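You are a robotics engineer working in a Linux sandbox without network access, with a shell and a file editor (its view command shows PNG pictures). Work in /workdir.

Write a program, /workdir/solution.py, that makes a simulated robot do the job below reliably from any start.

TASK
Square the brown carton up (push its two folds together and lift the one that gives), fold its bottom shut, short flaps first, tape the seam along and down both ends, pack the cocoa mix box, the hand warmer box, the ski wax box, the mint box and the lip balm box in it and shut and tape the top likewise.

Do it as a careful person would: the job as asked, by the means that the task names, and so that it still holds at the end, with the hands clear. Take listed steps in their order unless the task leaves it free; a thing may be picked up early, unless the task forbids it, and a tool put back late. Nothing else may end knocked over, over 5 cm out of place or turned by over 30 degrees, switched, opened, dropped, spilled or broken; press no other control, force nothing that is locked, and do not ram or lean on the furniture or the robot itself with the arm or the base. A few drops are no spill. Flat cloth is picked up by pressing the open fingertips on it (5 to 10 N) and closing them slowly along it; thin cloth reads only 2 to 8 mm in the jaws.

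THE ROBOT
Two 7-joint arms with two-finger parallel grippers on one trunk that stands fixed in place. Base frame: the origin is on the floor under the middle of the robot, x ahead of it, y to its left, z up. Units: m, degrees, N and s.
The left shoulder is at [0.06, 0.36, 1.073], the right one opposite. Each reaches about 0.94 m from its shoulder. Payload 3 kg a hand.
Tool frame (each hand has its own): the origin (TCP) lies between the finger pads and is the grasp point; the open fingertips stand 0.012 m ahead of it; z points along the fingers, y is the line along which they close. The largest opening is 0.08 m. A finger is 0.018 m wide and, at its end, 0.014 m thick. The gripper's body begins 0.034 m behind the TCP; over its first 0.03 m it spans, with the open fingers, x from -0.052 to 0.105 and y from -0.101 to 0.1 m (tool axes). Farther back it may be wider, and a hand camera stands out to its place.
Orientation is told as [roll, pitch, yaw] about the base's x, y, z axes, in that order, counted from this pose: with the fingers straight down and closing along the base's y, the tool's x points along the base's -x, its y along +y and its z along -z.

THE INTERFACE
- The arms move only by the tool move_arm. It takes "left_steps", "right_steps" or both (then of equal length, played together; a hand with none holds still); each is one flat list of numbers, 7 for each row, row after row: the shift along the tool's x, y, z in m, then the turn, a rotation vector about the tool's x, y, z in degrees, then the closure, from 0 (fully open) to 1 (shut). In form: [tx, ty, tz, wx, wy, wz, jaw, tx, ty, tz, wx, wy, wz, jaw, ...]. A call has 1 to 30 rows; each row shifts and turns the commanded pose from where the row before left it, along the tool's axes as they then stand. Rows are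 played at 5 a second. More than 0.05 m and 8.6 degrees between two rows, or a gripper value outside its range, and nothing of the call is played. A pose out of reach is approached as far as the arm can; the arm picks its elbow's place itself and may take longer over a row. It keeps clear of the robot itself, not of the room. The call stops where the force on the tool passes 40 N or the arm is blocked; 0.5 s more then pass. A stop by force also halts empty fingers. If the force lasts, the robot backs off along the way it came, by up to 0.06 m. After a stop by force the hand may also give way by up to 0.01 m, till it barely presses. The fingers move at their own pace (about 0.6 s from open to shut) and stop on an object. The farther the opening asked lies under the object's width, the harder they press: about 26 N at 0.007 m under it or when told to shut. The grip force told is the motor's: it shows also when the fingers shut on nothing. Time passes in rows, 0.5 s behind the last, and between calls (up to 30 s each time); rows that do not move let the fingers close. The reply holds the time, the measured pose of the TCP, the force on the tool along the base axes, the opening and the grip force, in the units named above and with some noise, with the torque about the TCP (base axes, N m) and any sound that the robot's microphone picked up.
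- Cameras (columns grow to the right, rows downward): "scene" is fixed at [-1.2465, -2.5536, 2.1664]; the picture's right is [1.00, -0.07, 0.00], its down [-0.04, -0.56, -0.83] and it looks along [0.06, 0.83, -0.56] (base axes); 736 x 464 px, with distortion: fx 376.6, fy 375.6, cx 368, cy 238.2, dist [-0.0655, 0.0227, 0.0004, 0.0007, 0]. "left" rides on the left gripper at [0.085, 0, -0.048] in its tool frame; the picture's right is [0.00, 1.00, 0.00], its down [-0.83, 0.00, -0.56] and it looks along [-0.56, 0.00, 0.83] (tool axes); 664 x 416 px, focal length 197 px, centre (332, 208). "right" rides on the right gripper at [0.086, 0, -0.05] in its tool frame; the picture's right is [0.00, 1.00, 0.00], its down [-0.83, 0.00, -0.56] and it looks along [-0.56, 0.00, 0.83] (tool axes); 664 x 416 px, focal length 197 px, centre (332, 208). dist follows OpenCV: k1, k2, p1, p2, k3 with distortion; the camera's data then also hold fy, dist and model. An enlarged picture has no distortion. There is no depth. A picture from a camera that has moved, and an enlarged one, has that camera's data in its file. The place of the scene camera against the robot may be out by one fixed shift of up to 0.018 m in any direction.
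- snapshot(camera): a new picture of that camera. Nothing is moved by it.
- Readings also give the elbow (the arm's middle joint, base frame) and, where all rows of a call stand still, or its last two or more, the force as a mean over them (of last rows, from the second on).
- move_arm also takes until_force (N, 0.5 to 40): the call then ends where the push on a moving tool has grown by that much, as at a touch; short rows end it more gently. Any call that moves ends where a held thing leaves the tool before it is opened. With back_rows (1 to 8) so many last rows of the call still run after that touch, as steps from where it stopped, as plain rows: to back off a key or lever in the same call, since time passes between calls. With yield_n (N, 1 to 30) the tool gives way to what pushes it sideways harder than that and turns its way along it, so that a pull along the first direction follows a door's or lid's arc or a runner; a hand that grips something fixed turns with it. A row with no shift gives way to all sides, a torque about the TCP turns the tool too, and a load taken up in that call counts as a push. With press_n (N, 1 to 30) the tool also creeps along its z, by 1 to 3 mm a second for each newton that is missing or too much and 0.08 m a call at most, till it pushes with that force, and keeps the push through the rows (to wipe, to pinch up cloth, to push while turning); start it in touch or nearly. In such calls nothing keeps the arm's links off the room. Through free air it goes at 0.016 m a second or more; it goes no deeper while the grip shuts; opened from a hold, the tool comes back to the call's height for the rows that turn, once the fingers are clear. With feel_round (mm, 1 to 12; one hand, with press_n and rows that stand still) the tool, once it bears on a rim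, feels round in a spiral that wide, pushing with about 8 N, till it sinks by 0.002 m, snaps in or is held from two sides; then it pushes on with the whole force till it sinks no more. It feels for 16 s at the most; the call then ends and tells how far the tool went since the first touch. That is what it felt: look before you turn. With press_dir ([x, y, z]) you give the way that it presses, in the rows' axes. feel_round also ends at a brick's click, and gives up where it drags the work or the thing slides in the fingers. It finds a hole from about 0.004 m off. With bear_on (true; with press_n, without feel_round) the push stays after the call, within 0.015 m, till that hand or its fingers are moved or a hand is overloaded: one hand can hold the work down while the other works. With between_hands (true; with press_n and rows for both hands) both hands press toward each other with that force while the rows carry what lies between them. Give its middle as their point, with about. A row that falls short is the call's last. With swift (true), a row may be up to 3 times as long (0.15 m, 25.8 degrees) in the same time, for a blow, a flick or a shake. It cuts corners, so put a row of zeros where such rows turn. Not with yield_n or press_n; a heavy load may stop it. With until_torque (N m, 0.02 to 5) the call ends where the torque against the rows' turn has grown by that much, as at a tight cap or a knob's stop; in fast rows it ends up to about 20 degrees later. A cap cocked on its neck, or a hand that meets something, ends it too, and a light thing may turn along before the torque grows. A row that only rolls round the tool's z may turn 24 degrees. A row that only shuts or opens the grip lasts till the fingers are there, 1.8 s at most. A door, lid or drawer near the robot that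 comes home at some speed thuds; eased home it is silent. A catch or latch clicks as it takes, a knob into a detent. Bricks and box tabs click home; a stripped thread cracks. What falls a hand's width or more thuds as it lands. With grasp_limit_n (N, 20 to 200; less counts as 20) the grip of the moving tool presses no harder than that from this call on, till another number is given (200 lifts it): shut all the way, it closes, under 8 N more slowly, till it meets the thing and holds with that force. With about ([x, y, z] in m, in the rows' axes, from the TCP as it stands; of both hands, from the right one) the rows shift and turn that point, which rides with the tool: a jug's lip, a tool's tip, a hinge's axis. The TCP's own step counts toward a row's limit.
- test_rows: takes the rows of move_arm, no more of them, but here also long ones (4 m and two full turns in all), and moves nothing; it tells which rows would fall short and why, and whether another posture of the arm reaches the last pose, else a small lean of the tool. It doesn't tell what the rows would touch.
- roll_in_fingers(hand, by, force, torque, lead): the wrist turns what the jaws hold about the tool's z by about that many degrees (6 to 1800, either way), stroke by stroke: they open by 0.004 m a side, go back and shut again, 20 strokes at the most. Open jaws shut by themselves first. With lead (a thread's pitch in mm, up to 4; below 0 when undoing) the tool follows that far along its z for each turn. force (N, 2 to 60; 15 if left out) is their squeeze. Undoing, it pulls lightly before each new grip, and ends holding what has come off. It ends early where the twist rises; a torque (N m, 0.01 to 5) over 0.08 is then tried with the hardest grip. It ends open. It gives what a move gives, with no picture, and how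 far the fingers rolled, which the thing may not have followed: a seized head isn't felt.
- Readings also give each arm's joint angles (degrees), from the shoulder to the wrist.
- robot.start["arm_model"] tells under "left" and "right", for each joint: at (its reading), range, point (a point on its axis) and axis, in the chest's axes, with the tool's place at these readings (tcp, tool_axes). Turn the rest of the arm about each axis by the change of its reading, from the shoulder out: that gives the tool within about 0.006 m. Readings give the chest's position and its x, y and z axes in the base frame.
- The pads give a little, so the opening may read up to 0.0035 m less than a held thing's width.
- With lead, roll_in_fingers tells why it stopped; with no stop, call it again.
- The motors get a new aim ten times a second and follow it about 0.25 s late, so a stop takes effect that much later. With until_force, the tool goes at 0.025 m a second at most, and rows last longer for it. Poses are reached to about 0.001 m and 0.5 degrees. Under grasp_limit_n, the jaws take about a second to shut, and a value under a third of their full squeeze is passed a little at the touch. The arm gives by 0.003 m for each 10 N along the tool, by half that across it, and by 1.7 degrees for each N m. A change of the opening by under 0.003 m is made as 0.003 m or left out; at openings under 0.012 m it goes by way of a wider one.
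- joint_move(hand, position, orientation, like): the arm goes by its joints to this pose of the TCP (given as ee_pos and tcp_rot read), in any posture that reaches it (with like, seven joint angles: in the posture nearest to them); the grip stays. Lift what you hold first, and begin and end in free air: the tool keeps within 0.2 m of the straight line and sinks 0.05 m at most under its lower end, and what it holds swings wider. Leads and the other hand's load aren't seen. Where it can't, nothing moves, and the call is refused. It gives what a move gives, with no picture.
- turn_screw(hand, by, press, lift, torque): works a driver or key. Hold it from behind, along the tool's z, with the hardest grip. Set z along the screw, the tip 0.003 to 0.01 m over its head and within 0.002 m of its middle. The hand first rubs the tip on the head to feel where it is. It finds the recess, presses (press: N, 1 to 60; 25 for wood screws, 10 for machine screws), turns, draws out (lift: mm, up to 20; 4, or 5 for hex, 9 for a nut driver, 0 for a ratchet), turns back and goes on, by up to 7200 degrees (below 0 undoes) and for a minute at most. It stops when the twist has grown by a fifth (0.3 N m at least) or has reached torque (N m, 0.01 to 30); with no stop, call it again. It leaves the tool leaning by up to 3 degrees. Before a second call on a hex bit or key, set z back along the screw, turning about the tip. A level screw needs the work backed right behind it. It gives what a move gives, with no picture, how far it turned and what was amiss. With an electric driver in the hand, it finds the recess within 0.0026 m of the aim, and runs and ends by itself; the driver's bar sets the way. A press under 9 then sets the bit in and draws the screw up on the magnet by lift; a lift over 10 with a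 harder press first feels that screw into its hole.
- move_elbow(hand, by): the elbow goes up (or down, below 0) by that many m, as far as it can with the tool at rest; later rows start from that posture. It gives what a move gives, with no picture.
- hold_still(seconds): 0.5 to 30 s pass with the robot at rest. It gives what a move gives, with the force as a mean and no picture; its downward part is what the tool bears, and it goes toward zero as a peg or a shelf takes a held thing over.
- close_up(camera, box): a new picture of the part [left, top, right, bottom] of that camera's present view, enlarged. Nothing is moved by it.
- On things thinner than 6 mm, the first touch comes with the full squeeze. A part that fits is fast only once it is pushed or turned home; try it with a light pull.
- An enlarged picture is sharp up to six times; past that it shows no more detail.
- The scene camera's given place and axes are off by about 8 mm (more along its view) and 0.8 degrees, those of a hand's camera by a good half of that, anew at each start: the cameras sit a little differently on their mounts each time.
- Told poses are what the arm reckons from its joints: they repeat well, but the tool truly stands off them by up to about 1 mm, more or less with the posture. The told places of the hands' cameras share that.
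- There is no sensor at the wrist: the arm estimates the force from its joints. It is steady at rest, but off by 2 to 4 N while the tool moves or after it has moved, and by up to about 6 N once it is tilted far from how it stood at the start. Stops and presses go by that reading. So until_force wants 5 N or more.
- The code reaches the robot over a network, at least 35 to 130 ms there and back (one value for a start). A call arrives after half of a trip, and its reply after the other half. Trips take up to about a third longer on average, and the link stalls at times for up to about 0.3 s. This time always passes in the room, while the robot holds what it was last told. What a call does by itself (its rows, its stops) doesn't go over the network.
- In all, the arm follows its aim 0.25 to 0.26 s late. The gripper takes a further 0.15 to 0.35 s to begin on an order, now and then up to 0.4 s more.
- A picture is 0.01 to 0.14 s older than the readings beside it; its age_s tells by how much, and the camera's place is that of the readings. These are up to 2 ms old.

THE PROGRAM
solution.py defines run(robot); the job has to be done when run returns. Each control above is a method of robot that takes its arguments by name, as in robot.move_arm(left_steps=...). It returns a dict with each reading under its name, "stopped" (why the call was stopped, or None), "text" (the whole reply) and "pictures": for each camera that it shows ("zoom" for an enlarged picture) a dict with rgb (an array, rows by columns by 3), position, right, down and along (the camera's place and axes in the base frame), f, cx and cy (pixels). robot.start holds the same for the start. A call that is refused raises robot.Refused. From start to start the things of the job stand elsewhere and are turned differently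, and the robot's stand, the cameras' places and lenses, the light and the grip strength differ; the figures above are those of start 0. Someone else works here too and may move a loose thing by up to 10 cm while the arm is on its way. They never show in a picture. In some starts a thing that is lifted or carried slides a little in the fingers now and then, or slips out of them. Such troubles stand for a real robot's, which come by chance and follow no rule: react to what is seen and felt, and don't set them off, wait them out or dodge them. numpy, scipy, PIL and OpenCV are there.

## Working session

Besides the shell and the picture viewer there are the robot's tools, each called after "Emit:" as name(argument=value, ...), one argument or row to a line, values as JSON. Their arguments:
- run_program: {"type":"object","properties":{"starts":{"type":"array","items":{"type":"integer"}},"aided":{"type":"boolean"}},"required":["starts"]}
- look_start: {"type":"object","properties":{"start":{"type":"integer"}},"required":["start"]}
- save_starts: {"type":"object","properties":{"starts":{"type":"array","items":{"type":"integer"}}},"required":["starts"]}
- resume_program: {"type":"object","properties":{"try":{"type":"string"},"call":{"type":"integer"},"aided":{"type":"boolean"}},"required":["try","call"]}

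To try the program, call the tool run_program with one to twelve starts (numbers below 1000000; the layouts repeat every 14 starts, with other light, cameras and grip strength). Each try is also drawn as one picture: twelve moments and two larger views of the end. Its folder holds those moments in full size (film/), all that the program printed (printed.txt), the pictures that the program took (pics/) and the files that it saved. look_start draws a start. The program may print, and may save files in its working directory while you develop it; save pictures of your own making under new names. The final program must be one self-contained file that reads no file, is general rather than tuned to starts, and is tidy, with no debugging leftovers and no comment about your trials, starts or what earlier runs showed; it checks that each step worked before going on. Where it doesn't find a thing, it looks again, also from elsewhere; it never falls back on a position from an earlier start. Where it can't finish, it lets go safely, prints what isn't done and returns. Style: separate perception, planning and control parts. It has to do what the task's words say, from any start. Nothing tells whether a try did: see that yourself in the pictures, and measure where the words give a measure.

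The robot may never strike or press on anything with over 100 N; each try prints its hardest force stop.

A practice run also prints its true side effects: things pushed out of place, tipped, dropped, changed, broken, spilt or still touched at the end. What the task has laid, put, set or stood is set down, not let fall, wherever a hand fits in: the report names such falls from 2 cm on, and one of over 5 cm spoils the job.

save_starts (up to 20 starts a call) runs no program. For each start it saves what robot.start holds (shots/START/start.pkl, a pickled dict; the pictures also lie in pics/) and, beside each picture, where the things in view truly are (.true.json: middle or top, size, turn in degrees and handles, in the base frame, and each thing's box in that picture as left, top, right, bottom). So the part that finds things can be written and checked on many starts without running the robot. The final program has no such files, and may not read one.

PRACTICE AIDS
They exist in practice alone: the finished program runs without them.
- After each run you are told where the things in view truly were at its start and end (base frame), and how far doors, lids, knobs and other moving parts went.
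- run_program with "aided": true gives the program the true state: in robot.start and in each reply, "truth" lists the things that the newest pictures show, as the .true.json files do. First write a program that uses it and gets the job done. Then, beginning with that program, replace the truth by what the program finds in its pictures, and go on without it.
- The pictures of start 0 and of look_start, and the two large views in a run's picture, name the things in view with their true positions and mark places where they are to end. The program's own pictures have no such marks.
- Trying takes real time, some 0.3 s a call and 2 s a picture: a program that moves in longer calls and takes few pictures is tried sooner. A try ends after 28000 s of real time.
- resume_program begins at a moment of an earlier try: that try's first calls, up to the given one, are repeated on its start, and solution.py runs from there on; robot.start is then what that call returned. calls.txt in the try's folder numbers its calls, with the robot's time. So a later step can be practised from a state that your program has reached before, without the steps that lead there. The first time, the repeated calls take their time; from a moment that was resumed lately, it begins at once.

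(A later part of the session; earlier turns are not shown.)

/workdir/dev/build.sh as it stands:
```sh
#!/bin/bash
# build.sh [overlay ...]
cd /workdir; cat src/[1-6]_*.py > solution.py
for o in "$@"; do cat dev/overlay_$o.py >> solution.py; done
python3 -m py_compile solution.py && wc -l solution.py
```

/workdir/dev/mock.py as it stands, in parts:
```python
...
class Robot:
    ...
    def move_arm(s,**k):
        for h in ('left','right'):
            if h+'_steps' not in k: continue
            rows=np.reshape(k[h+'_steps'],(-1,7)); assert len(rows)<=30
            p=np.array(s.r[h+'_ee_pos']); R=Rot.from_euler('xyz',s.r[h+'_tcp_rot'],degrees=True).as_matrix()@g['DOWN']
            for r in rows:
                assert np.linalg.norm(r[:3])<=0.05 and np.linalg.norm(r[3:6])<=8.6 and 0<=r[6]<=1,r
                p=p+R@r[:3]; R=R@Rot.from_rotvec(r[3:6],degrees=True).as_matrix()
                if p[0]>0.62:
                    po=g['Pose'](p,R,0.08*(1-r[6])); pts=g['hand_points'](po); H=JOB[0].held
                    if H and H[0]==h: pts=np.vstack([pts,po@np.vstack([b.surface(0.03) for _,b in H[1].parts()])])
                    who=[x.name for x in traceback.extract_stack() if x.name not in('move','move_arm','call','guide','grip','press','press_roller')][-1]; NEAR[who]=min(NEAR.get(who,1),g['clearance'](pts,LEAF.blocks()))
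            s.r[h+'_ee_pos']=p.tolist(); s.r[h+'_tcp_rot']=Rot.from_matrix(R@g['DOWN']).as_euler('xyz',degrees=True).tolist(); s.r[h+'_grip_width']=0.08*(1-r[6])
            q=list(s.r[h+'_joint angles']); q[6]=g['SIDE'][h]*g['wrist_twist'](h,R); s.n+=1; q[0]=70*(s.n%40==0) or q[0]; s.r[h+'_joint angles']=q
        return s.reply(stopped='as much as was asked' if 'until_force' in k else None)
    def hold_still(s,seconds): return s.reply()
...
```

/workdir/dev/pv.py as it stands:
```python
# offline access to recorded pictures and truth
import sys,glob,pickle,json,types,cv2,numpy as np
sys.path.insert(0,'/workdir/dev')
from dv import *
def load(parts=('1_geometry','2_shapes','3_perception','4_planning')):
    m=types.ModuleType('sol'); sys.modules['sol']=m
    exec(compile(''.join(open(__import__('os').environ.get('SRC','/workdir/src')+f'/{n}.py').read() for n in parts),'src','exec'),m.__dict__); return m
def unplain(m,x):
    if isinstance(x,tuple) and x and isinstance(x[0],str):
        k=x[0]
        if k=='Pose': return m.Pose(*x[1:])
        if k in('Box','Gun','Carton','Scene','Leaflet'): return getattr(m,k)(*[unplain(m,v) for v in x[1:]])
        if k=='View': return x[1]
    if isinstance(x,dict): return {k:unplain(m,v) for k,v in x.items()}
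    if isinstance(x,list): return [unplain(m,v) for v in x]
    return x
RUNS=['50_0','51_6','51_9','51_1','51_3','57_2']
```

View /workdir/v/a.png

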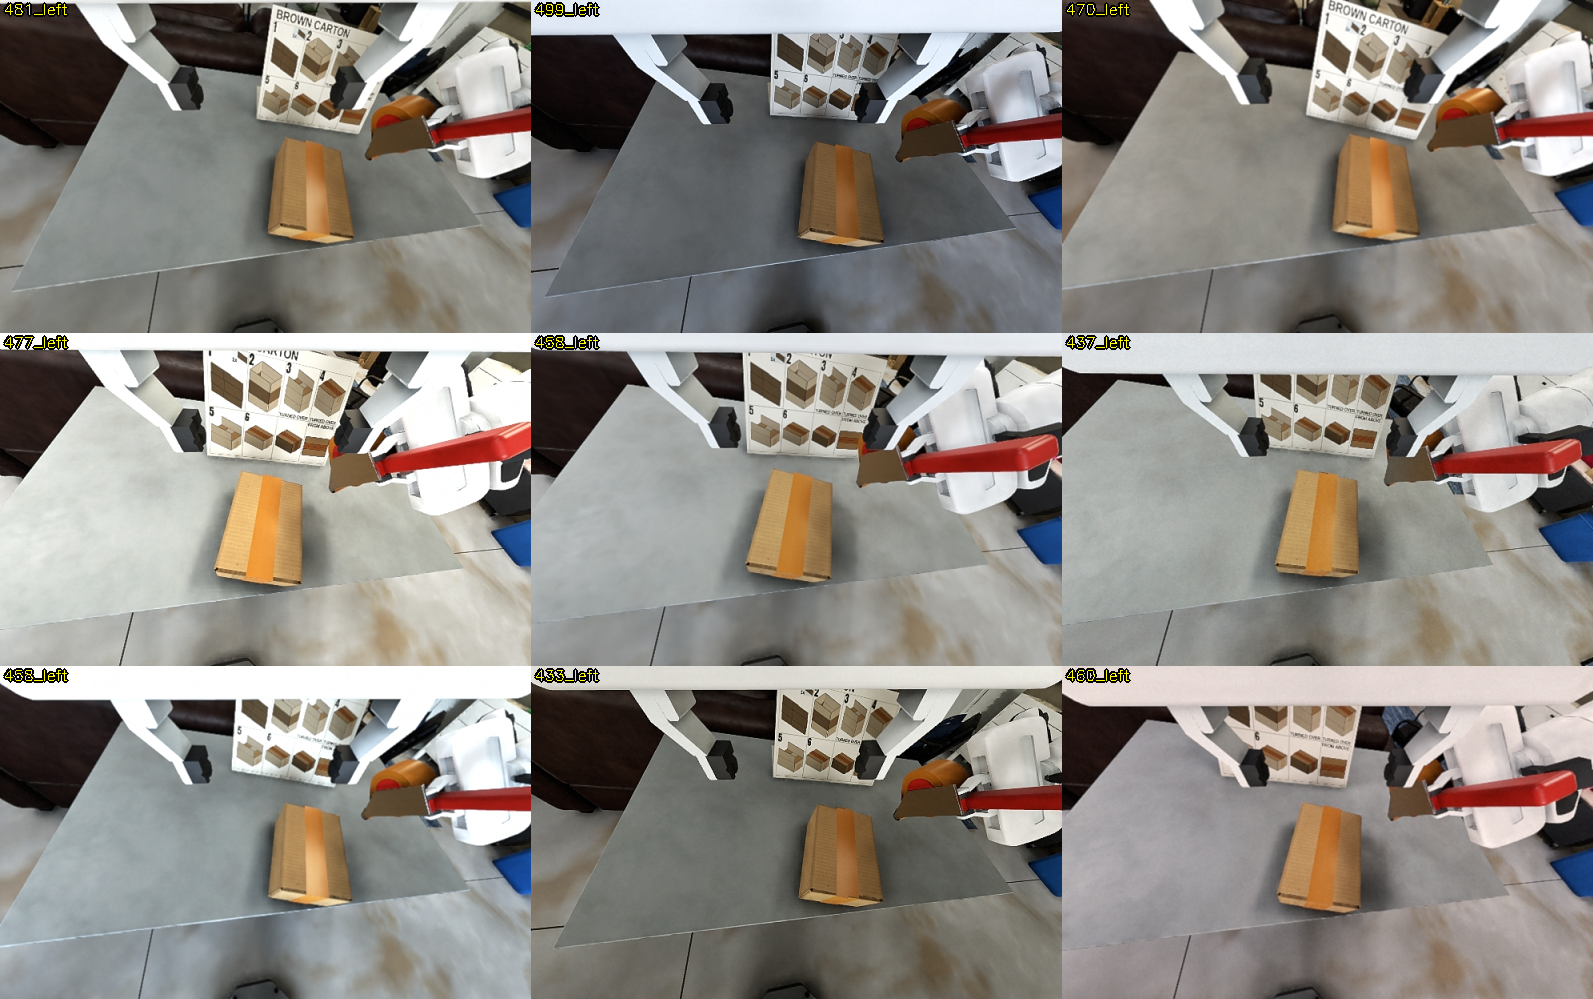

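```bash
cd /workdir; sed -n 420,750p src/4_planning.py
```

```text
# ---- Packing: all in the frame of the carton ----

def slots(packed, name):
    """The places where a box would lie firm and under the rim, the usual one first. Each is
    the pose of the middle of its underside, with x pointing to the nearer end wall."""
    size = np.array(GOODS[name][1])
    usual_x, usual_y, usual_yaw = STACKS[name]
    others = np.vstack([skin(box, 0.005) for box in packed.values()] or [[0, 0, -1]])
    steps = product(np.arange(-0.12, 0.121, 0.006), np.arange(-0.048, 0.05, 0.006),
                    (0, -27, -54, 27, 63))
    for dx, dy, dyaw in sorted(steps, key=lambda step: np.hypot(*step[:2]) + abs(step[2]) / 2000):
        x = usual_x + dx
        floor = level(x, usual_y + dy, FLOOR, nearest(usual_yaw + dyaw, 180 * (x < 0), 180))
        if (np.abs(floor @ (CUBE * size))[:, :2] > (INNER_LENGTH / 2, INNER_WIDTH / 2)).any():
            continue
        points = floor.inverse() @ others
        under = points[(np.abs(points[:, :2]) < size[:2] / 2 + 0.001).all(axis=1)]
        height = under[:, 2].max(initial=0)
        support = under[under[:, 2] > height - 0.005, :2]
        firm = height == 0 or min(*support.max(axis=0), *-support.min(axis=0)) > 0.008
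        if firm and FLOOR + height + size[2] < RIM:
            yield floor + height * Z


def setting_down(packed, slot, held):
    """The best pose in which to let go of a box that is held at a pose in the tool frame,
    and how far it would then still be above its slot.

    The hand is wider than the carton and stops at its rim. A box that has to go deeper is
    therefore tilted, so that one end touches down, and settles about that edge.
    """
    length, width, height = held.size
    panels = Carton(Pose(), "standing").bent([4, 5, 6, 7], 90).blocks()
    walls = panels[:4] + [panels[4 + number] for number in SHORT_FLAPS]
    others = [box.blocks()[0] for box in packed.values()]
    beside = [block for block in others if block.corners()[:, 2].max() > slot.p[2] + 0.006]
    points = skin(held)
    options = [(np.inf, None, np.inf)]
    for pitch in (10, 5, 15, 0, 20):
        box = Pose(R=tool(pitch=pitch)) @ held.pose
        end = -1 if box.R[2, 0] > 0 else 1
        edge = box @ (end * length / 2, 0, -height / 2)
        pose = slot @ Pose(end * length / 2 * X - edge, tool(pitch=pitch), width + RELEASE_PLAY)
        if clearance(pose @ points, walls + beside) < 0.001:
            continue
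        cloud = hand_points(pose)
        for short in np.arange(-0.002, 0.02, 0.002):
            way = np.vstack([cloud + (short + up) * Z for up in (0, 0.025, 0.05)])
            if clearance(way, walls + others) > 0.004:
                tilt = np.degrees(np.arcsin(abs(box.R[2, 0])))
                options.append((short + tilt * 4e-5, pose + short * Z, short))
                break
    return min(options, key=lambda option: option[0])[1:]


def slot_and_grips(packed, name):
    """A slot for a box, and the hand's poses on it from which it can be set down there."""
    length, width, height = GOODS[name][1]
    choices = [(0, -lean) for lean in (0, -10, 10, -20)]
    choices += [(length / 2 - 0.016, -lean) for lean in (0, 10, 18, 25, 31, 37)]
    for slot in islice(slots(packed, name), 200):
        ranked = []
        for offset, pitch in choices:
            grip = Pose((offset, 0, height / 2 - GRASP_DEPTH), tool(pitch=pitch), width + PICK_PLAY)
            short = setting_down(packed, slot, Box(name, grip.inverse()))[1]
            if short < 0.012:
                ranked.append((short + 5e-5 * abs(pitch) + 0.02 * offset, grip))
        if ranked:
            return slot, [grip for _, grip in sorted(ranked, key=lambda entry: entry[0])]
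    raise Trouble(f"there is no place for the {name} in the carton")


@lru_cache(maxsize=None)
def usual_grips():
    """By name, the grips that the boxes need if all of them go where they usually do."""
    packed, grips = {}, {}
    for name, (_, size) in GOODS.items():
        slot, grips[name] = slot_and_grips(packed, name)
        packed[name] = Box(name, slot + size[2] / 2 * Z)
    return grips


def is_inside(box):
    low, high = np.sort(box.blocks()[0].corners(), axis=0)[[0, -1]]
    return (np.maximum(-low, high) < (SEAM_END + 0.004, INNER_WIDTH / 2 + 0.008, RIM + 0.004)).all()


# ---- Grasping a box ----

def is_free(scene, hand, pose, blocks, margin):
    """Whether a hand can come straight down to a pose."""
    if (not all(in_reach(hand, pose + up * Z) for up in (0, 0.12))
            or any(np.less(pose.apart(other), (0.13, 20)).all() for other in scene.missed)):
        return False
    cloud = np.vstack([hand_points(pose), forearm_points(hand, pose)])
    return (cloud[:, 2].min() > scene.table + 0.002
            and all(clearance(cloud + up * Z, blocks) > margin for up in (0, 0.03, 0.06, 0.1)))


def hand_for(point):
    return "left" if point[1] > WORK_PLACE[1] else "right"


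def grasp_to_pack(scene, box, grips, margin=0.004):
    """The best free one of these grips: the hand's pose, and the box in its tool frame."""
    if not box.lies_flat():
        return None
    blocks = scene.blocks(without=[box.name])
    for grip, half_turn in product(grips, (0, 180)):
        pose = box.upright() @ level(yaw=half_turn) @ grip
        if is_free(scene, hand_for(box.pose.p), pose, blocks, margin):
            return pose, Box(box.name, grip.inverse())
    return None


def from_under_flaps(carton, box):
    """The shift that draws a box out from under a long flap that is spread over it."""
    points = carton.pose.inverse() @ skin(box)
    side = np.sign(points[:, 1].mean())
    overhang = FLAP * -sin(carton.flaps[LEFT if side > 0 else RIGHT]) + 0.015
    out = side * points[np.abs(points[:, 0]) < SEAM_END + 0.01, 1] - INNER_WIDTH / 2
    nearest_out = out.min(initial=overhang)
    is_under = carton.stance == "standing" and 0 < nearest_out < overhang
    return is_under * side * (overhang - nearest_out) * carton.pose.R[:, 1]


# ---- Moving a box to where it is out of the way and can be grasped ----

def any_grasps(scene, box):
    """The free grasps of a box that lies on any face, the plainest first: the hand's pose,
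    and the box in its tool frame once the jaws have turned it into line."""
    blocks, options = scene.blocks(without=[box.name]), []
    for frame in QUARTER_TURNS:
        length, width, height = np.abs(box.size @ frame)
        if (box.pose.R @ frame)[2, 2] < 0.7 or width > FULL_GAP - PICK_PLAY:
            continue
        for end, pitch, askew in product((0, 1, -1), range(-45, 46, 15), (0, 13, -13, 25, -25)):
            spot = (end * max(length / 2 - 0.016, 0), 0, height / 2 - GRASP_DEPTH)
            span = (width + 2 * FINGER_HALF * abs(sin(askew))) / cos(askew)
            gap = min(span + PICK_PLAY, FULL_GAP)
            grasp, grip = (Pose(R=frame) @ Pose(spot, tool(yaw, pitch), gap) for yaw in (askew, 0))
            options.append((20 * abs(end) + abs(pitch) + 3 * abs(askew), box.pose @ grasp, grip))
    for _, grasp, grip in sorted(options, key=lambda option: option[0]):
        if (is_free(scene, hand_for(box.pose.p), grasp, blocks, 0.005)
                and clearance(grasp @ palm_points(), box.blocks()) > 0.005):
            yield grasp, Box(box.name, grip.inverse())


def laying_down(scene, hand, held, old, is_good):
    """The hand's pose that lays its box at a good place near its old one, on the same face.
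    For a box that does not lie flat, a place is good where it can be pushed over."""
    stance = max(QUARTER_TURNS, key=lambda frame: frame[2] @ old.R[2])
    gap = np.abs(held.pose.R[1]) @ held.size + PICK_PLAY
    blocks = scene.blocks(without=[held.name])
    faces = Block(Pose(), held.size).surface(0.012)
    (near, far), (right, left) = WORK_AREA
    places = [level(x, y, scene.table + np.abs(stance[2]) @ held.size / 2, yaw) @ Pose(R=stance)
              for x in np.arange(near + 0.035, far - 0.08, 0.025)
              for y in np.arange(right, left, 0.025) if hand_for((x, y)) == hand
              for yaw in range(0, 360, 30)]
    grip = held.pose.inverse().with_gap(min(gap, FULL_GAP))
    rise = max(scene.table + 0.003 - hand_points(places[0] @ grip)[:, 2].min(), 0)
    for place in sorted(places, key=lambda pose: np.linalg.norm(pose.p - old.p)):
        box, points, release = Box(held.name, place), place @ faces, place @ grip + rise * Z
        if (points[:, 0].min() > near and in_reach(hand, release)
                and all(clearance(points + up * Z, blocks) > 0.02 for up in (0, 0.05, 0.1))
                and is_free(scene, hand, release, blocks, 0.008)
                and (is_good(box) if box.lies_flat() else toppling(scene, box))):
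            return release
    return None


def grasp_to_move(scene, box, is_good):
    """A grasp from which a box can be laid down at a good place, or None."""
    hand = hand_for(box.pose.p)
    return next(((grasp, held) for grasp, held in islice(any_grasps(scene, box), 6)
                 if laying_down(scene, hand, held, grasp @ held.pose, is_good)), None)


def toppling(scene, thing):
    """For a thing that stands on its edge: the fingertips' way that pushes it over, if possible
    onto its underside; or None."""
    if abs(thing.pose.R[2, 2]) > sin(8):
        return None
    middle, thickness = thing.bulk().pose.p, thing.bulk().size[2]
    hand, blocks = hand_for(middle), scene.blocks(without=[thing.name])
    height = min(2 * (middle[2] - scene.table) - 0.009, 0.09)
    for pitch, side, half_turn in product((0, 20, -20), (-1, 1), (0, 180)):
        heading = bearing(side * thing.pose.R[:, 2])
        edge = level(*middle[:2], scene.table, heading) @ Pose(thickness / 2 * X)
        fallen = replace(thing, pose=edge @ Pose(R=turn(90 * Y)) @ edge.inverse() @ thing.pose)
        fingers = Pose(R=tool(half_turn, pitch), gap=0.02)
        lead = max((fingers @ (x, 0, TIP) for x in (FINGER_HALF, -FINGER_HALF)), key=X.dot)
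        touches = [turn(angle * Y) @ (-thickness, 0, height) for angle in range(0, 51, 10)]
        way = [edge @ (fingers + (touch - lead)) for touch in [touches[0] - 0.02 * X, *touches]]
        ahead = fallen.bulk().corners()[:, 0]
        if (clearance(skin(fallen), blocks) > 0.012
                and WORK_AREA[0][0] < ahead.min() and ahead.max() < WORK_AREA[0][1]
                and all(is_free(scene, hand, pose, blocks, 0.006) for pose in way[::3])):
            return way
    return None


def fingers_on(scene, thing, shift, blocks):
    """A hand's pose with its fingertips on a thing, from which it can go on by a shift."""
    bulk = thing.bulk()
    hand, (length, width, height) = hand_for(bulk.pose.p), bulk.size
    yaws = (90, 270, 60, 120, 240, 300, 0, 180, 30, 150, 210, 330)
    for nearer, pitch, yaw in product((0, width / 2 - 0.008), (0, 20, 30, 40), yaws):
        span = min(length / max(abs(sin(yaw)), 1e-3), width / max(abs(cos(yaw)), 1e-3))
        grip = Pose((height / 2 + TIP * cos(pitch) + FINGER_HALF * sin(pitch)) * Z,
                    tool(yaw, pitch), max(span - 0.048 - nearer, 0.012))
        grip += np.multiply(grip.p - grip @ (FINGER_HALF * (pitch > 0), 0, TIP), (1, 1, 0))
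        pose = bulk.pose @ grip + nearer * toward_shoulder(hand, bulk.pose.p)
        if all(is_free(scene, hand, pose + share * shift, blocks, 0.008)
               for share in (0, 0.5, 1)):
            return pose
    return None


def dragging(scene, thing, can_grasp):
    """For a thing that cannot be grasped: the hand's poses on its top before and after the
    shortest shift that takes it well out to where it can be; or None."""
    blocks = scene.blocks(without=[thing.name])
    points, near_end = skin(thing), thing.bulk().corners()[:, 0].min()

    def is_clear(shift):
        """The gun may shove those boxes aside that cannot get to the table's edge by it."""
        way = np.vstack([points + share * shift for share in np.linspace(0, 1, 8)])
        obstacles = [box for box in scene.loose.values() if isinstance(thing, Box)
                     or box.pose.p[0] + shift[0] < WORK_AREA[0][0] + 0.02]
        return all(clearance(way, other.blocks())
                   > min(clearance(points, other.blocks()) - 0.001, 0.006)
                   for other in (scene.carton, scene.leaflet, *obstacles)
                   if other and other.name != thing.name)

    distances = (0.03, 0.045, 0.06, 0.09, 0.12, 0.15, 0.2, 0.25)
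    for distance, heading in product(distances, range(0, 360, 10)):
        shift = distance * turn(heading * Z) @ X
        if (thing.lies_flat() and near_end + shift[0] > WORK_AREA[0][0] and is_clear(shift)
                and all(can_grasp(replace(thing, pose=thing.pose + share * shift))
                        for share in (0.8, 1))):
            pose = fingers_on(scene, thing, shift, blocks)
            if pose:
                return pose, pose + shift
    return None


def packing_scene(scene, name, gun):
    """The table as it will be when a box's turn to be packed has come."""
    carton = Carton(work_pose(scene.table), "standing").bent([4, 5, 6, 7], 90)
    later = list(GOODS)[list(GOODS).index(name):]
    return replace(scene, carton=carton.bent(LONG_FLAPS, SPREAD), gun=gun, packed={},
                   loose={other: box for other, box in scene.loose.items() if other in later})


def needed_room(scene):
    """Points just over the table that the hands and the carton will pass through."""
    clouds = [Block(work_pose(scene.table), (0.3, 0.2, 0.02)).surface(0.015)]
    if scene.carton.stance == "flat":
        carton = place_to_square(scene.carton)
        clouds += [skin(carton)] * (carton is not scene.carton)
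        for paths in squaring(carton)[0]:
            clouds += [hand_points(pose) for path in paths.values() for pose in path]
    points = np.vstack(clouds)
    return points[points[:, 2] < scene.table + 0.06]


# ---- Getting a tape gun back that has slipped out of the fingers ----

def can_take(scene, gun):
    """Whether the gun lies so that it can be taken for taping."""
    grasp, blocks = gun.pose @ GUN_GRIP.with_gap(0.048), scene.blocks(without=[gun.name])
    return gun.pose.R[2, 2] > cos(5) and is_free(scene, "right", grasp, blocks, 0.002)


def fetching(scene, gun):
    """The drag that brings the gun to where it can be handled, or at least nearer to that."""
    def is_handy(dragged):
        return can_take(scene, dragged) or hoisting(scene, dragged)

    def gain(dragged):
        before, after = (each.bulk().pose.p[:2] - GUN_PLACE for each in (gun, dragged))
        return np.linalg.norm(before) - np.linalg.norm(after)

    return (dragging(scene, gun, is_handy)
            or dragging(scene, gun, lambda dragged: gain(dragged) > 0.1)
            or dragging(scene, gun, lambda dragged: gain(dragged) > 0.03))


def hoisting(scene, gun):
    """The right hand's pose at the end of the handle, and the one above it at which the gun
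    hangs from the fingers; or None."""
    end, across = gun.pose @ HANDLE_END, gun.pose.R[:, 1]
    if abs(across[2]) > sin(25):
        return None
    blocks, down = scene.blocks(without=[gun.name]), unit(across * across[2] - Z)
    end[2] = max(end[2], scene.table + 0.019)
    for pitch, side, share in product((0, 20, -20, 40, -40), (1, -1), (0.7, 0.3, 0)):
        fingers = turn(pitch * across) @ down
        axes = np.column_stack([side * np.cross(across, fingers), side * across, fingers])
        pinch = Pose(end, axes, 0.055)
        hanging = pinch + (share * (gun.bulk().pose.p - end) + 0.33 * Z)
        if (in_reach("right", hanging) and is_free(scene, "right", pinch, blocks, 0.004)
                and clearance(pinch @ palm_points(), gun.blocks()) > 0.004):
            return pinch, hanging.with_gap(None)
    return None


def unhoisting(scene, home, side):
    """The way on which the hanging gun is swung away from the robot and laid on its proper side,
    near its home. It turns stiffly in the fingers, whose y lies along its own or, with side -1,
    against it."""
    blocks, fingers = scene.blocks(without=[Gun.name]), tool(90 - 90 * side)
    places = [level(0.82, home.p[1] + aside, home.p[2], yaw)
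              for aside in (0, 0.03, -0.03, 0.06, 0.1, 0.15) for yaw in (0, -10, 10)]
    place = max(places, key=lambda pose: min(clearance(skin(Gun(pose)), blocks), 0.03))
    way = []
    for lean in range(9, 91, 9):  # about the roller's edge, which is drawn along a little
        end = turn((90 - lean) * Y) @ (HANDLE_END + (-ROLLER_RADIUS, 0, GUN_AXIS_HEIGHT))
        edge = (ROLLER_RADIUS + 0.02 * (1 - lean / 90), 0, -GUN_AXIS_HEIGHT)
        way.append(Pose(edge + end, turn(0.5 * (lean - 90) * Y) @ fingers))
    backswing = Pose(way[0].p + (-0.12, 0, 0.055), turn(15 * Y) @ fingers)
    way = [backswing, way[0] + 0.055 * Z, way[0] + 0.01 * Z, *way[1:-1], way[-1] + 0.002 * Z]
    return [place @ pose for pose in way]
```

```bash
cd /workdir; cat src/2_shapes.py; cat dev/mkpack.py dev/mc.py dev/mc_play.py
```

```text
# ======================================================================================
# Shapes: the hand and the things of the job
# ======================================================================================

FULL_GAP = 0.08
TIP = 0.012  # the fingertips stand this far ahead of the TCP
FINGER_HALF = 0.009
PALM = [  # the hand's body, rear block, camera, its bracket and the wrist; with a point spacing
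    (Block.spanning((-0.02, 0.02), (-0.102, 0.102), (-0.1, -0.034)), 0.011),
    (Block.spanning((-0.055, -0.02), (-0.016, 0.016), (-0.083, -0.047)), 0.012),
    (Block(Pose((0.0935, 0, -0.0688), turn(-25 * Y)), (0.028, 0.044, 0.025)), 0.012),
    (Block.spanning((0.02, 0.08), (-0.016, 0.016), (-0.09, -0.064)), 0.016),
    (Block.spanning((-0.05, 0.05), (-0.055, 0.055), (-0.26, -0.11)), 0.04)]

CARD = 0.004
INNER_LENGTH, INNER_WIDTH = 0.2195, 0.1505
LONG_HINGE, SHORT_HINGE = 0.0505, 0.047  # from the carton's middle, along its tube
FLAP = 0.076
FLAT_SKEW = 88.0
LEFT, RIGHT, FAR, NEAR = range(4)  # the flaps of the upper end of a standing carton
LONG_FLAPS, SHORT_FLAPS = [LEFT, RIGHT], [FAR, NEAR]

GOODS = {  # in packing order
    "cocoa mix box": ("blue", (0.105, 0.052, 0.036)),
    "hand warmer box": ("orange", (0.100, 0.052, 0.036)),
    "ski wax box": ("yellow", (0.095, 0.045, 0.028)),
    "mint box": ("green", (0.080, 0.046, 0.024)),
    "lip balm box": ("red", (0.075, 0.040, 0.022)),
}

GUN_AXIS_HEIGHT = 0.029  # of the gun's middle plane when it lies on the table
ROLLER_RADIUS = 0.012
ROLL = [Block(level(-0.106, 0.0595, 0, yaw), (0.106, 0.0211, 0.048))  # bars that make up a disc
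        for yaw in np.arange(0, 180, 22.5)]
ROLLER = [Block(level(yaw=yaw), (0.0235, 0.0097, 0.048)) for yaw in range(0, 180, 45)]
SIDE_PLATE = [Block(level(-0.125, 0.045, -0.028), (0.114, 0.066, 0.002)),
              Block(level(-0.089, 0.013, -0.028, -9), (0.184, 0.028, 0.002)),
              Block(level(-0.047, 0.033, -0.028, -40), (0.105, 0.03, 0.002))]
HANDLE = Block.spanning((-0.295, -0.163), (0.0215, 0.0435), (-0.015, 0.015))
HANDLE_END = np.array([-0.275, 0.0325, 0])  # where the gun can swing clear of the palm
GUN_HEAD = Block.spanning((-0.165, 0.012), (-0.012, 0.113), (-0.029, 0.029))
GUN_STANCES = [  # on its side plate, as it should lie; overturned; three ways on its edge
    Pose(height * Z, turn(pitch * Y) @ turn(roll * X)) for height, pitch, roll in (
        (GUN_AXIS_HEIGHT, 0, 0), (0.037, -4, 180), (0.146, -21, -90), (0.012, -6.5, 90),
        (0.061, 25.5, -90))]

LEAFLET = Block.spanning((-0.005, 0.04), (-0.22, 0.22), (0, 0.28)).placed(Pose(R=turn(20 * Y)))


def finger_points(gap):
    """Points along the edges of both fingers, in the tool frame."""
    points = []
    for back in np.linspace(0, 0.046, 13):
        thickness = np.interp(back, [0.015, 0.032], [0.0145, 0.0265])
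        half = FINGER_HALF + back / 30
        points += [(x * half, y * (gap / 2 + outer), TIP - back)
                   for x, y, outer in product((-1, 1), (-1, 1), (0, thickness))]
    return np.array(points)


@lru_cache(maxsize=None)
def palm_points():
    return np.vstack([block.surface(spacing) for block, spacing in PALM])


def hand_blocks(pose):
    tip, root = (0.01, (-0.001, 0.017), (-0.008, TIP + 0.001)), (0.012, (0, 0.03), (-0.04, -0.008))
    fingers = [Block.spanning((-half, half), side * (pose.gap / 2 + np.array(across)), along)
               for side in (1, -1) for half, across, along in (tip, root)]
    return [block.placed(pose) for block in fingers + [block for block, _ in PALM]]


def hand_pose(reading, hand):
    angles = Rotation.from_euler("xyz", reading[hand + "_tcp_rot"], degrees=True)
    return Pose(reading[hand + "_ee_pos"], angles.as_matrix() @ DOWN,
                min(reading[hand + "_grip_width"], FULL_GAP))


def hand_points(pose):
    return pose @ np.vstack([finger_points(pose.gap), palm_points()])


@dataclass(frozen=True)
class Box:
    """One of the goods. Its pose is that of its middle, with x along its length."""
    name: str
    pose: Pose

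    @property
    def size(self):
        return np.array(GOODS[self.name][1])

    def lies_flat(self):
        return abs(self.pose.R[2, 2]) > cos(8)

    def upright(self):
        """Its pose if it lay quite flat, with z up."""
        return level(*self.pose.p, self.pose.yaw)

    def blocks(self):
        return [Block(self.pose, self.size)]

    def bulk(self):
        """The level block on which fingers can bear."""
        return Block(self.upright(), self.size)

    def parts(self):
        return [(GOODS[self.name][0], self.blocks()[0])]


@dataclass(frozen=True)
class Gun:
    """The tape gun. Its pose is that of its roller, with x pointing away from the handle."""
    pose: Pose
    name = "tape gun"

    def lies_flat(self):
        return abs(self.pose.R[2, 2]) > cos(20)

    def blocks(self):
        return [HANDLE.placed(self.pose), GUN_HEAD.placed(self.pose)]

    def bulk(self):
        return Block(Pose(self.pose @ ROLL[0].pose.p), (0.075, 0.075, 0.054))

    def parts(self):
        """The side plate has no colour to go by, but hides much unless it lies underneath."""
        parts = [("red", HANDLE), *(("tape", bar) for bar in ROLL + ROLLER),
                 *((None, bar) for bar in SIDE_PLATE if self.pose.R[2, 2] < 0.5)]
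        return [(colour, block.placed(self.pose)) for colour, block in parts]


@dataclass(frozen=True)
class Leaflet:
    """The instructions that stand behind the work. Their pose is the middle of their foot."""
    pose: Pose
    name = "leaflet"

    def blocks(self):
        return [LEAFLET.placed(self.pose)]


@dataclass(frozen=True)
class Carton:
    """The carton. Its pose lies on the table under its middle, x pointing off the robot.

    It is "flat", "lying" on a short wall with its tube along x, or "standing" with its long
    walls along x. Flaps are 0 in line with their wall and 90 when shut; the first four are
    those of the upper (or farther) end.
    """
    pose: Pose
    stance: str
    skew: float = 0.0
    flaps: np.ndarray = field(default_factory=lambda: np.zeros(8))
    name = "carton"

    @cached_property
    def _panels(self):
        """The long walls, the short walls and the flaps, about the middle."""
        leaning = turn(self.skew * X) @ Z
        long, short, tube = {"flat": (Y, leaning, X), "lying": (leaning, Y, X),
                             "standing": (X, turn(self.skew * Z) @ Y, Z)}[self.stance]
        pairs = ((long, INNER_LENGTH, short, INNER_WIDTH, LONG_HINGE),
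                 (short, INNER_WIDTH, long, INNER_LENGTH, SHORT_HINGE))
        walls, flaps = [], [None] * 8
        for index, (pair, side) in enumerate(product(pairs, (1, -1))):
            run, length, other, spacing, hinge = pair
            out = side * unit(other - run * (other @ run))
            middle = side * other * spacing / 2 + out * CARD / 2
            walls.append(Block(Pose(middle, np.column_stack([run, out, tube])),
                               (length, CARD, 2 * hinge)))
            for number, end in ((index, tube), (index + 4, -tube)):
                along = end * cos(self.flaps[number]) - out * sin(self.flaps[number])
                axes = np.column_stack([run, np.cross(along, run), along])
                flaps[number] = Block(Pose(middle + end * hinge + along * FLAP / 2, axes),
                                      (length - CARD, CARD, FLAP))
        return walls + flaps

    @cached_property
    def middle(self):
        return self.pose + Z * -min(panel.corners()[:, 2].min() for panel in self._panels)

    def blocks(self):
        return [panel.placed(self.middle) for panel in self._panels]

    def parts(self):
        return [("brown", block) for block in self.blocks()]

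    def is_open(self):
        """Whether it stands on a shut end, ready to be packed."""
        return self.stance == "standing" and self.flaps[4:].min() > 45

    def bent(self, numbers, angles):
        flaps = self.flaps.copy()
        flaps[numbers] = angles
        return replace(self, flaps=flaps)


@dataclass
class Scene:
    """What is known of the table and of the things on it."""
    table: float
    carton: Carton = None
    gun: Gun = None
    loose: dict = field(default_factory=dict)  # the boxes on the table, by name
    packed: dict = field(default_factory=dict)  # those in the carton, in its frame
    instead: list = field(default_factory=list)  # other shapes that the carton may be in
    missed: list = field(default_factory=list)  # hand poses that have proved out of reach
    leaflet: Leaflet = None

    def blocks(self, without=()):
        things = [self.carton, self.gun, self.leaflet, *self.loose.values(),
                  *(Box(name, self.carton.pose @ box.pose) for name, box in self.packed.items())]
        return [block for thing in things if thing and thing.name not in without
                for block in thing.blocks()]


# saves the scenes as they are before packing, by the mock
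import sys,subprocess,pickle
src=open('/workdir/dev/mock.py').read().split("g['run'](Robot())")[0]
out={}
for lay in range(14):
    sys.argv=['m',str(lay)]; G={}; exec(src,G); g=G['g']; job=g['Job'](G['Robot']())
    for what,step in job.steps():
        if what.startswith('pack'): break
        assert job.attempt(what,step)
    out[lay]=g['plain'](job.scene)
pickle.dump(out,open('/workdir/dev/packscenes.pkl','wb'))
# Monte Carlo: can a moved or slipped box be packed?  mc.py mode seed count
from pt import *
SC={k:unplain(m,v) for k,v in pickle.load(open('/workdir/dev/packscenes.pkl','rb')).items()}
def sample(mode,seed):
    rng=np.random.default_rng(seed)
    while True:
        S=SC[rng.integers(14)]; i=rng.integers(5); names=list(GOODS); name=names[i]; packed={}
        for n in names[:i]: packed[n]=Box(n,SLOT[n])
        S=replace(S,loose={n:S.loose[n] for n in names[i:]},packed=packed,carton=S.carton.bent(LONG_FLAPS,-73)); b=S.loose[name]
        if mode=='moved': b=Box(name,b.pose+rng.uniform(0.03,0.1)*turn(rng.uniform(0,360)*Z)@X)
        else:
            p=b.pose.p+rng.uniform(0,1)*(S.carton.pose.p-b.pose.p); l=S.carton.pose.inverse()@p
            if abs(l[1])<0.13: continue
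            l[1]=np.sign(l[1])*max(abs(l[1]),0.175); p=S.carton.pose@l+rng.normal(0,0.035,3)
            R=[np.eye(3),turn(90*X),turn(90*Y)][rng.choice(3,p=(.6,.32,.08))]
            b=resting(Box(name,level(*p,rng.uniform(0,360))@Pose(R=R)),S.table)
        if clearance(skin(b,0.005),S.blocks(without=[name]))>0.003 and b.pose.p[0]>0.55 and b.pose.p[1]<0.44 and not is_inside(Box(name,S.carton.pose.inverse()@b.pose)):
            S.loose[name]=b; return S,name
SLOT={}; _p={}
for n,(_,size) in GOODS.items(): SLOT[n]=slot_and_grips(_p,n)[0]+size[2]/2*Z; _p[n]=Box(n,SLOT[n])
exec(open('/workdir/dev/mc_play.py').read())
if __name__=='__main__':
    mode,s0,n=sys.argv[1],int(sys.argv[2]),int(sys.argv[3]); import collections; C=collections.Counter(); TT=[]
    for seed in range(s0,s0+n):
        S,name=sample(mode,seed); b=S.loose[name]; t0=time.process_time(); r=play(S,name); TT.append(time.process_time()-t0); C[r]+=1
        if r.endswith('X'):
            l=S.carton.pose.inverse()@b.pose; print(seed,name[:4],'local',(l.p*1000).round().astype(int),'abs',(b.pose.p[:2]*1000).round().astype(int),'yaw',round(nearest(l.yaw,0,180)),'fes'[int(np.abs(b.pose.R[2])[::-1].argmax())],r,flush=True)
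    print(mode,C.most_common(),'t',np.percentile(TT,[50,90,100]).round(1))
def play(S,name):
    grips=usual_grips()[name]; did=''
    good=lambda box: grasp_to_pack(S,box,grips,0.012)
    can=lambda box: any(any_grasps(S,box))
    for _ in range(5):
        b=S.loose[name]
        if grasp_to_pack(S,b,grips): return did+'.'
        if way:=toppling(S,b):
            h=bearing(way[-1].p-way[0].p); e=level(*b.pose.p[:2],S.table,h)@Pose(b.size[2]/2*X)
            S.loose[name]=resting(Box(name,e@Pose(R=turn(90*Y))@e.inverse()@b.pose),S.table); did+='t'
        elif gm:=grasp_to_move(S,b,good):
            S.loose[name]=resting(Box(name,laying_down(S,hand_for(b.pose.p),gm[1],gm[0]@gm[1].pose,good)@gm[1].pose),S.table); did+='m'
        elif not can(b) and (d:=dragging(S,b,can)):
            S.loose[name]=Box(name,b.pose+(d[1].p-d[0].p)); did+='d'
        else: break
    return did+'X'
```

```bash
cd /workdir; sed -i "s/stopped='as much as was asked' if 'until_force' in k else None/stopped='as much as was asked' if k.get('until_force',12)!=12 else None/" dev/mock.py; dev/build.sh log check; time python3 dev/mock.py 6 2>\&1 | grep -E "Not done|mock done|Error" ; cat dev/pt.py; (time python3 dev/mkpack.py) 2>&1 | tail -5; ls -la dev/packscenes.pkl
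```

```text
2574 solution.py
mock done 6 drag:rig take:lip take:min {'take_box': 9, 'take_hold': 9}
# perception test helpers
from pv import *
import time
m=load(); globals().update({k:v for k,v in m.__dict__.items() if not k.startswith('__')})
MOUNTS={r:{h:Pose(*p) for h,p in v.items()} for r,v in pickle.load(open('/workdir/dev/mounts.pkl','rb')).items()}
def view(r,call,mounts=None):
    p,s=shot(r,call); v=View(s['hand'],p,s['reading'],(mounts or MOUNTS.get(r) or {}).get(s['hand'],Pose())); v.rgb=p['rgb']; v.call=call; return v
def cases(r):
    for k,v,a,o,t in dev(r)['cases']: yield k,unplain(m,v),unplain(m,a),unplain(m,o),t
def err(a,b,period=180):
    if a is None: return 'NONE'
    d=(a.pose.p-b.pose.p)*1000; s=f"{d[0]:.1f},{d[1]:.1f},{d[2]:.1f} yaw{nearest(a.pose.yaw-b.pose.yaw,0,period):.1f}"
    if isinstance(a,Carton): s+=f" skew{a.skew-b.skew:.1f} fl{np.round(a.flaps-b.flaps)[:4].astype(int).tolist()}"
    return s
def draw(v,things,reach=0.007,sc=1.5,blind=True):
    im=cv2.resize(v.rgb[:,:,::-1],None,fx=sc,fy=sc,interpolation=cv2.INTER_CUBIC)
    if blind:
        k=cv2.resize(v.screen,im.shape[1::-1],interpolation=cv2.INTER_NEAREST)<8; im[k]=im[k]*0.7+np.array([76,0,76])
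    for t in things:
        if t is None: continue
        o=Outline(v,t.parts(),reach); B=[b for _,b in t.parts()]
        if not len(o.numbers): continue
        px=v.project(in_room(B,o.numbers,o.samples))[0][0]; ok=o.confirmed
        for p,g in zip(px,ok): cv2.circle(im,tuple(np.round(((p+0.5)*sc-0.5)*8).astype(int).tolist()),10,(0,255,0) if g else (0,0,255),-1,cv2.LINE_AA,3)
    im=im[::-1,::-1].copy(); cv2.putText(im,str(v.call),(3,14),0,0.5,(0,0,0),3); cv2.putText(im,str(v.call),(3,14),0,0.5,(0,255,255),1); return im
def sheet(ims,cols,out='/workdir/v/a.png'):
    while len(ims)%cols: ims=ims+[ims[0]*0]
    cv2.imwrite(out,np.vstack([np.hstack(ims[i:i+cols]) for i in range(0,len(ims),cols)]))

real	2m53.721s
user	2m46.100s
sys	0m5.159s
-rw-r--r-- 1 agent agent 23478 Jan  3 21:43 dev/packscenes.pkl
real	0m24.830s
user	0m23.638s
sys	0m0.870s
```

```bash
cd /workdir/dev; (timeout 560 python3 mc.py moved 0 150 > /tmp/mc_a.txt 2>&1 &) ; timeout 560 python3 mc.py slip 0 150 > /tmp/mc_b.txt 2>&1; sleep 2; head -40 /tmp/mc_a.txt; echo; head -50 /tmp/mc_b.txt
```

```text
4 lip  local [ 322 -213   11] abs [ 916 -349] yaw -46 f X
119 lip  local [ 321 -299   11] abs [ 892 -432] yaw 85 f X
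moved [('.', 119), ('m.', 17), ('dm.', 8), ('d.', 4), ('X', 2)] t [ 0.   0.8 36.9]

29 coco local [ 63 168  18] abs [764  86] yaw -23 f X
36 coco local [ 51 165  18] abs [752  86] yaw 28 f X
49 mint local [  98 -146   12] abs [ 717 -227] yaw 66 f X
57 mint local [  99 -116   12] abs [ 726 -198] yaw -10 f X
58 ski  local [-78 139  14] abs [621  95] yaw 89 f X
66 coco local [ 61 138  18] abs [755  58] yaw 1 f X
68 ski  local [-67 148  22] abs [634 100] yaw -14 e X
69 ski  local [ 33 163  22] abs [734  89] yaw 1 e X
70 mint local [  43 -171   12] abs [ 657 -237] yaw 21 f X
71 hand local [-42 171  18] abs [664 116] yaw 23 f X
90 ski  local [-31 190  22] abs [680 132] yaw -15 e X
92 mint local [ 150 -233   23] abs [ 745 -324] yaw 28 e X
102 coco local [ 91 147  18] abs [786  59] yaw -24 f X
103 ski  local [-93 144  14] abs [607 103] yaw 55 f X
107 mint local [  63 -130   12] abs [ 687 -201] yaw -15 f X
110 lip  local [  49 -165   20] abs [ 665 -232] yaw 40 e X
114 mint local [   4 -202   23] abs [ 612 -256] yaw -8 e X
```

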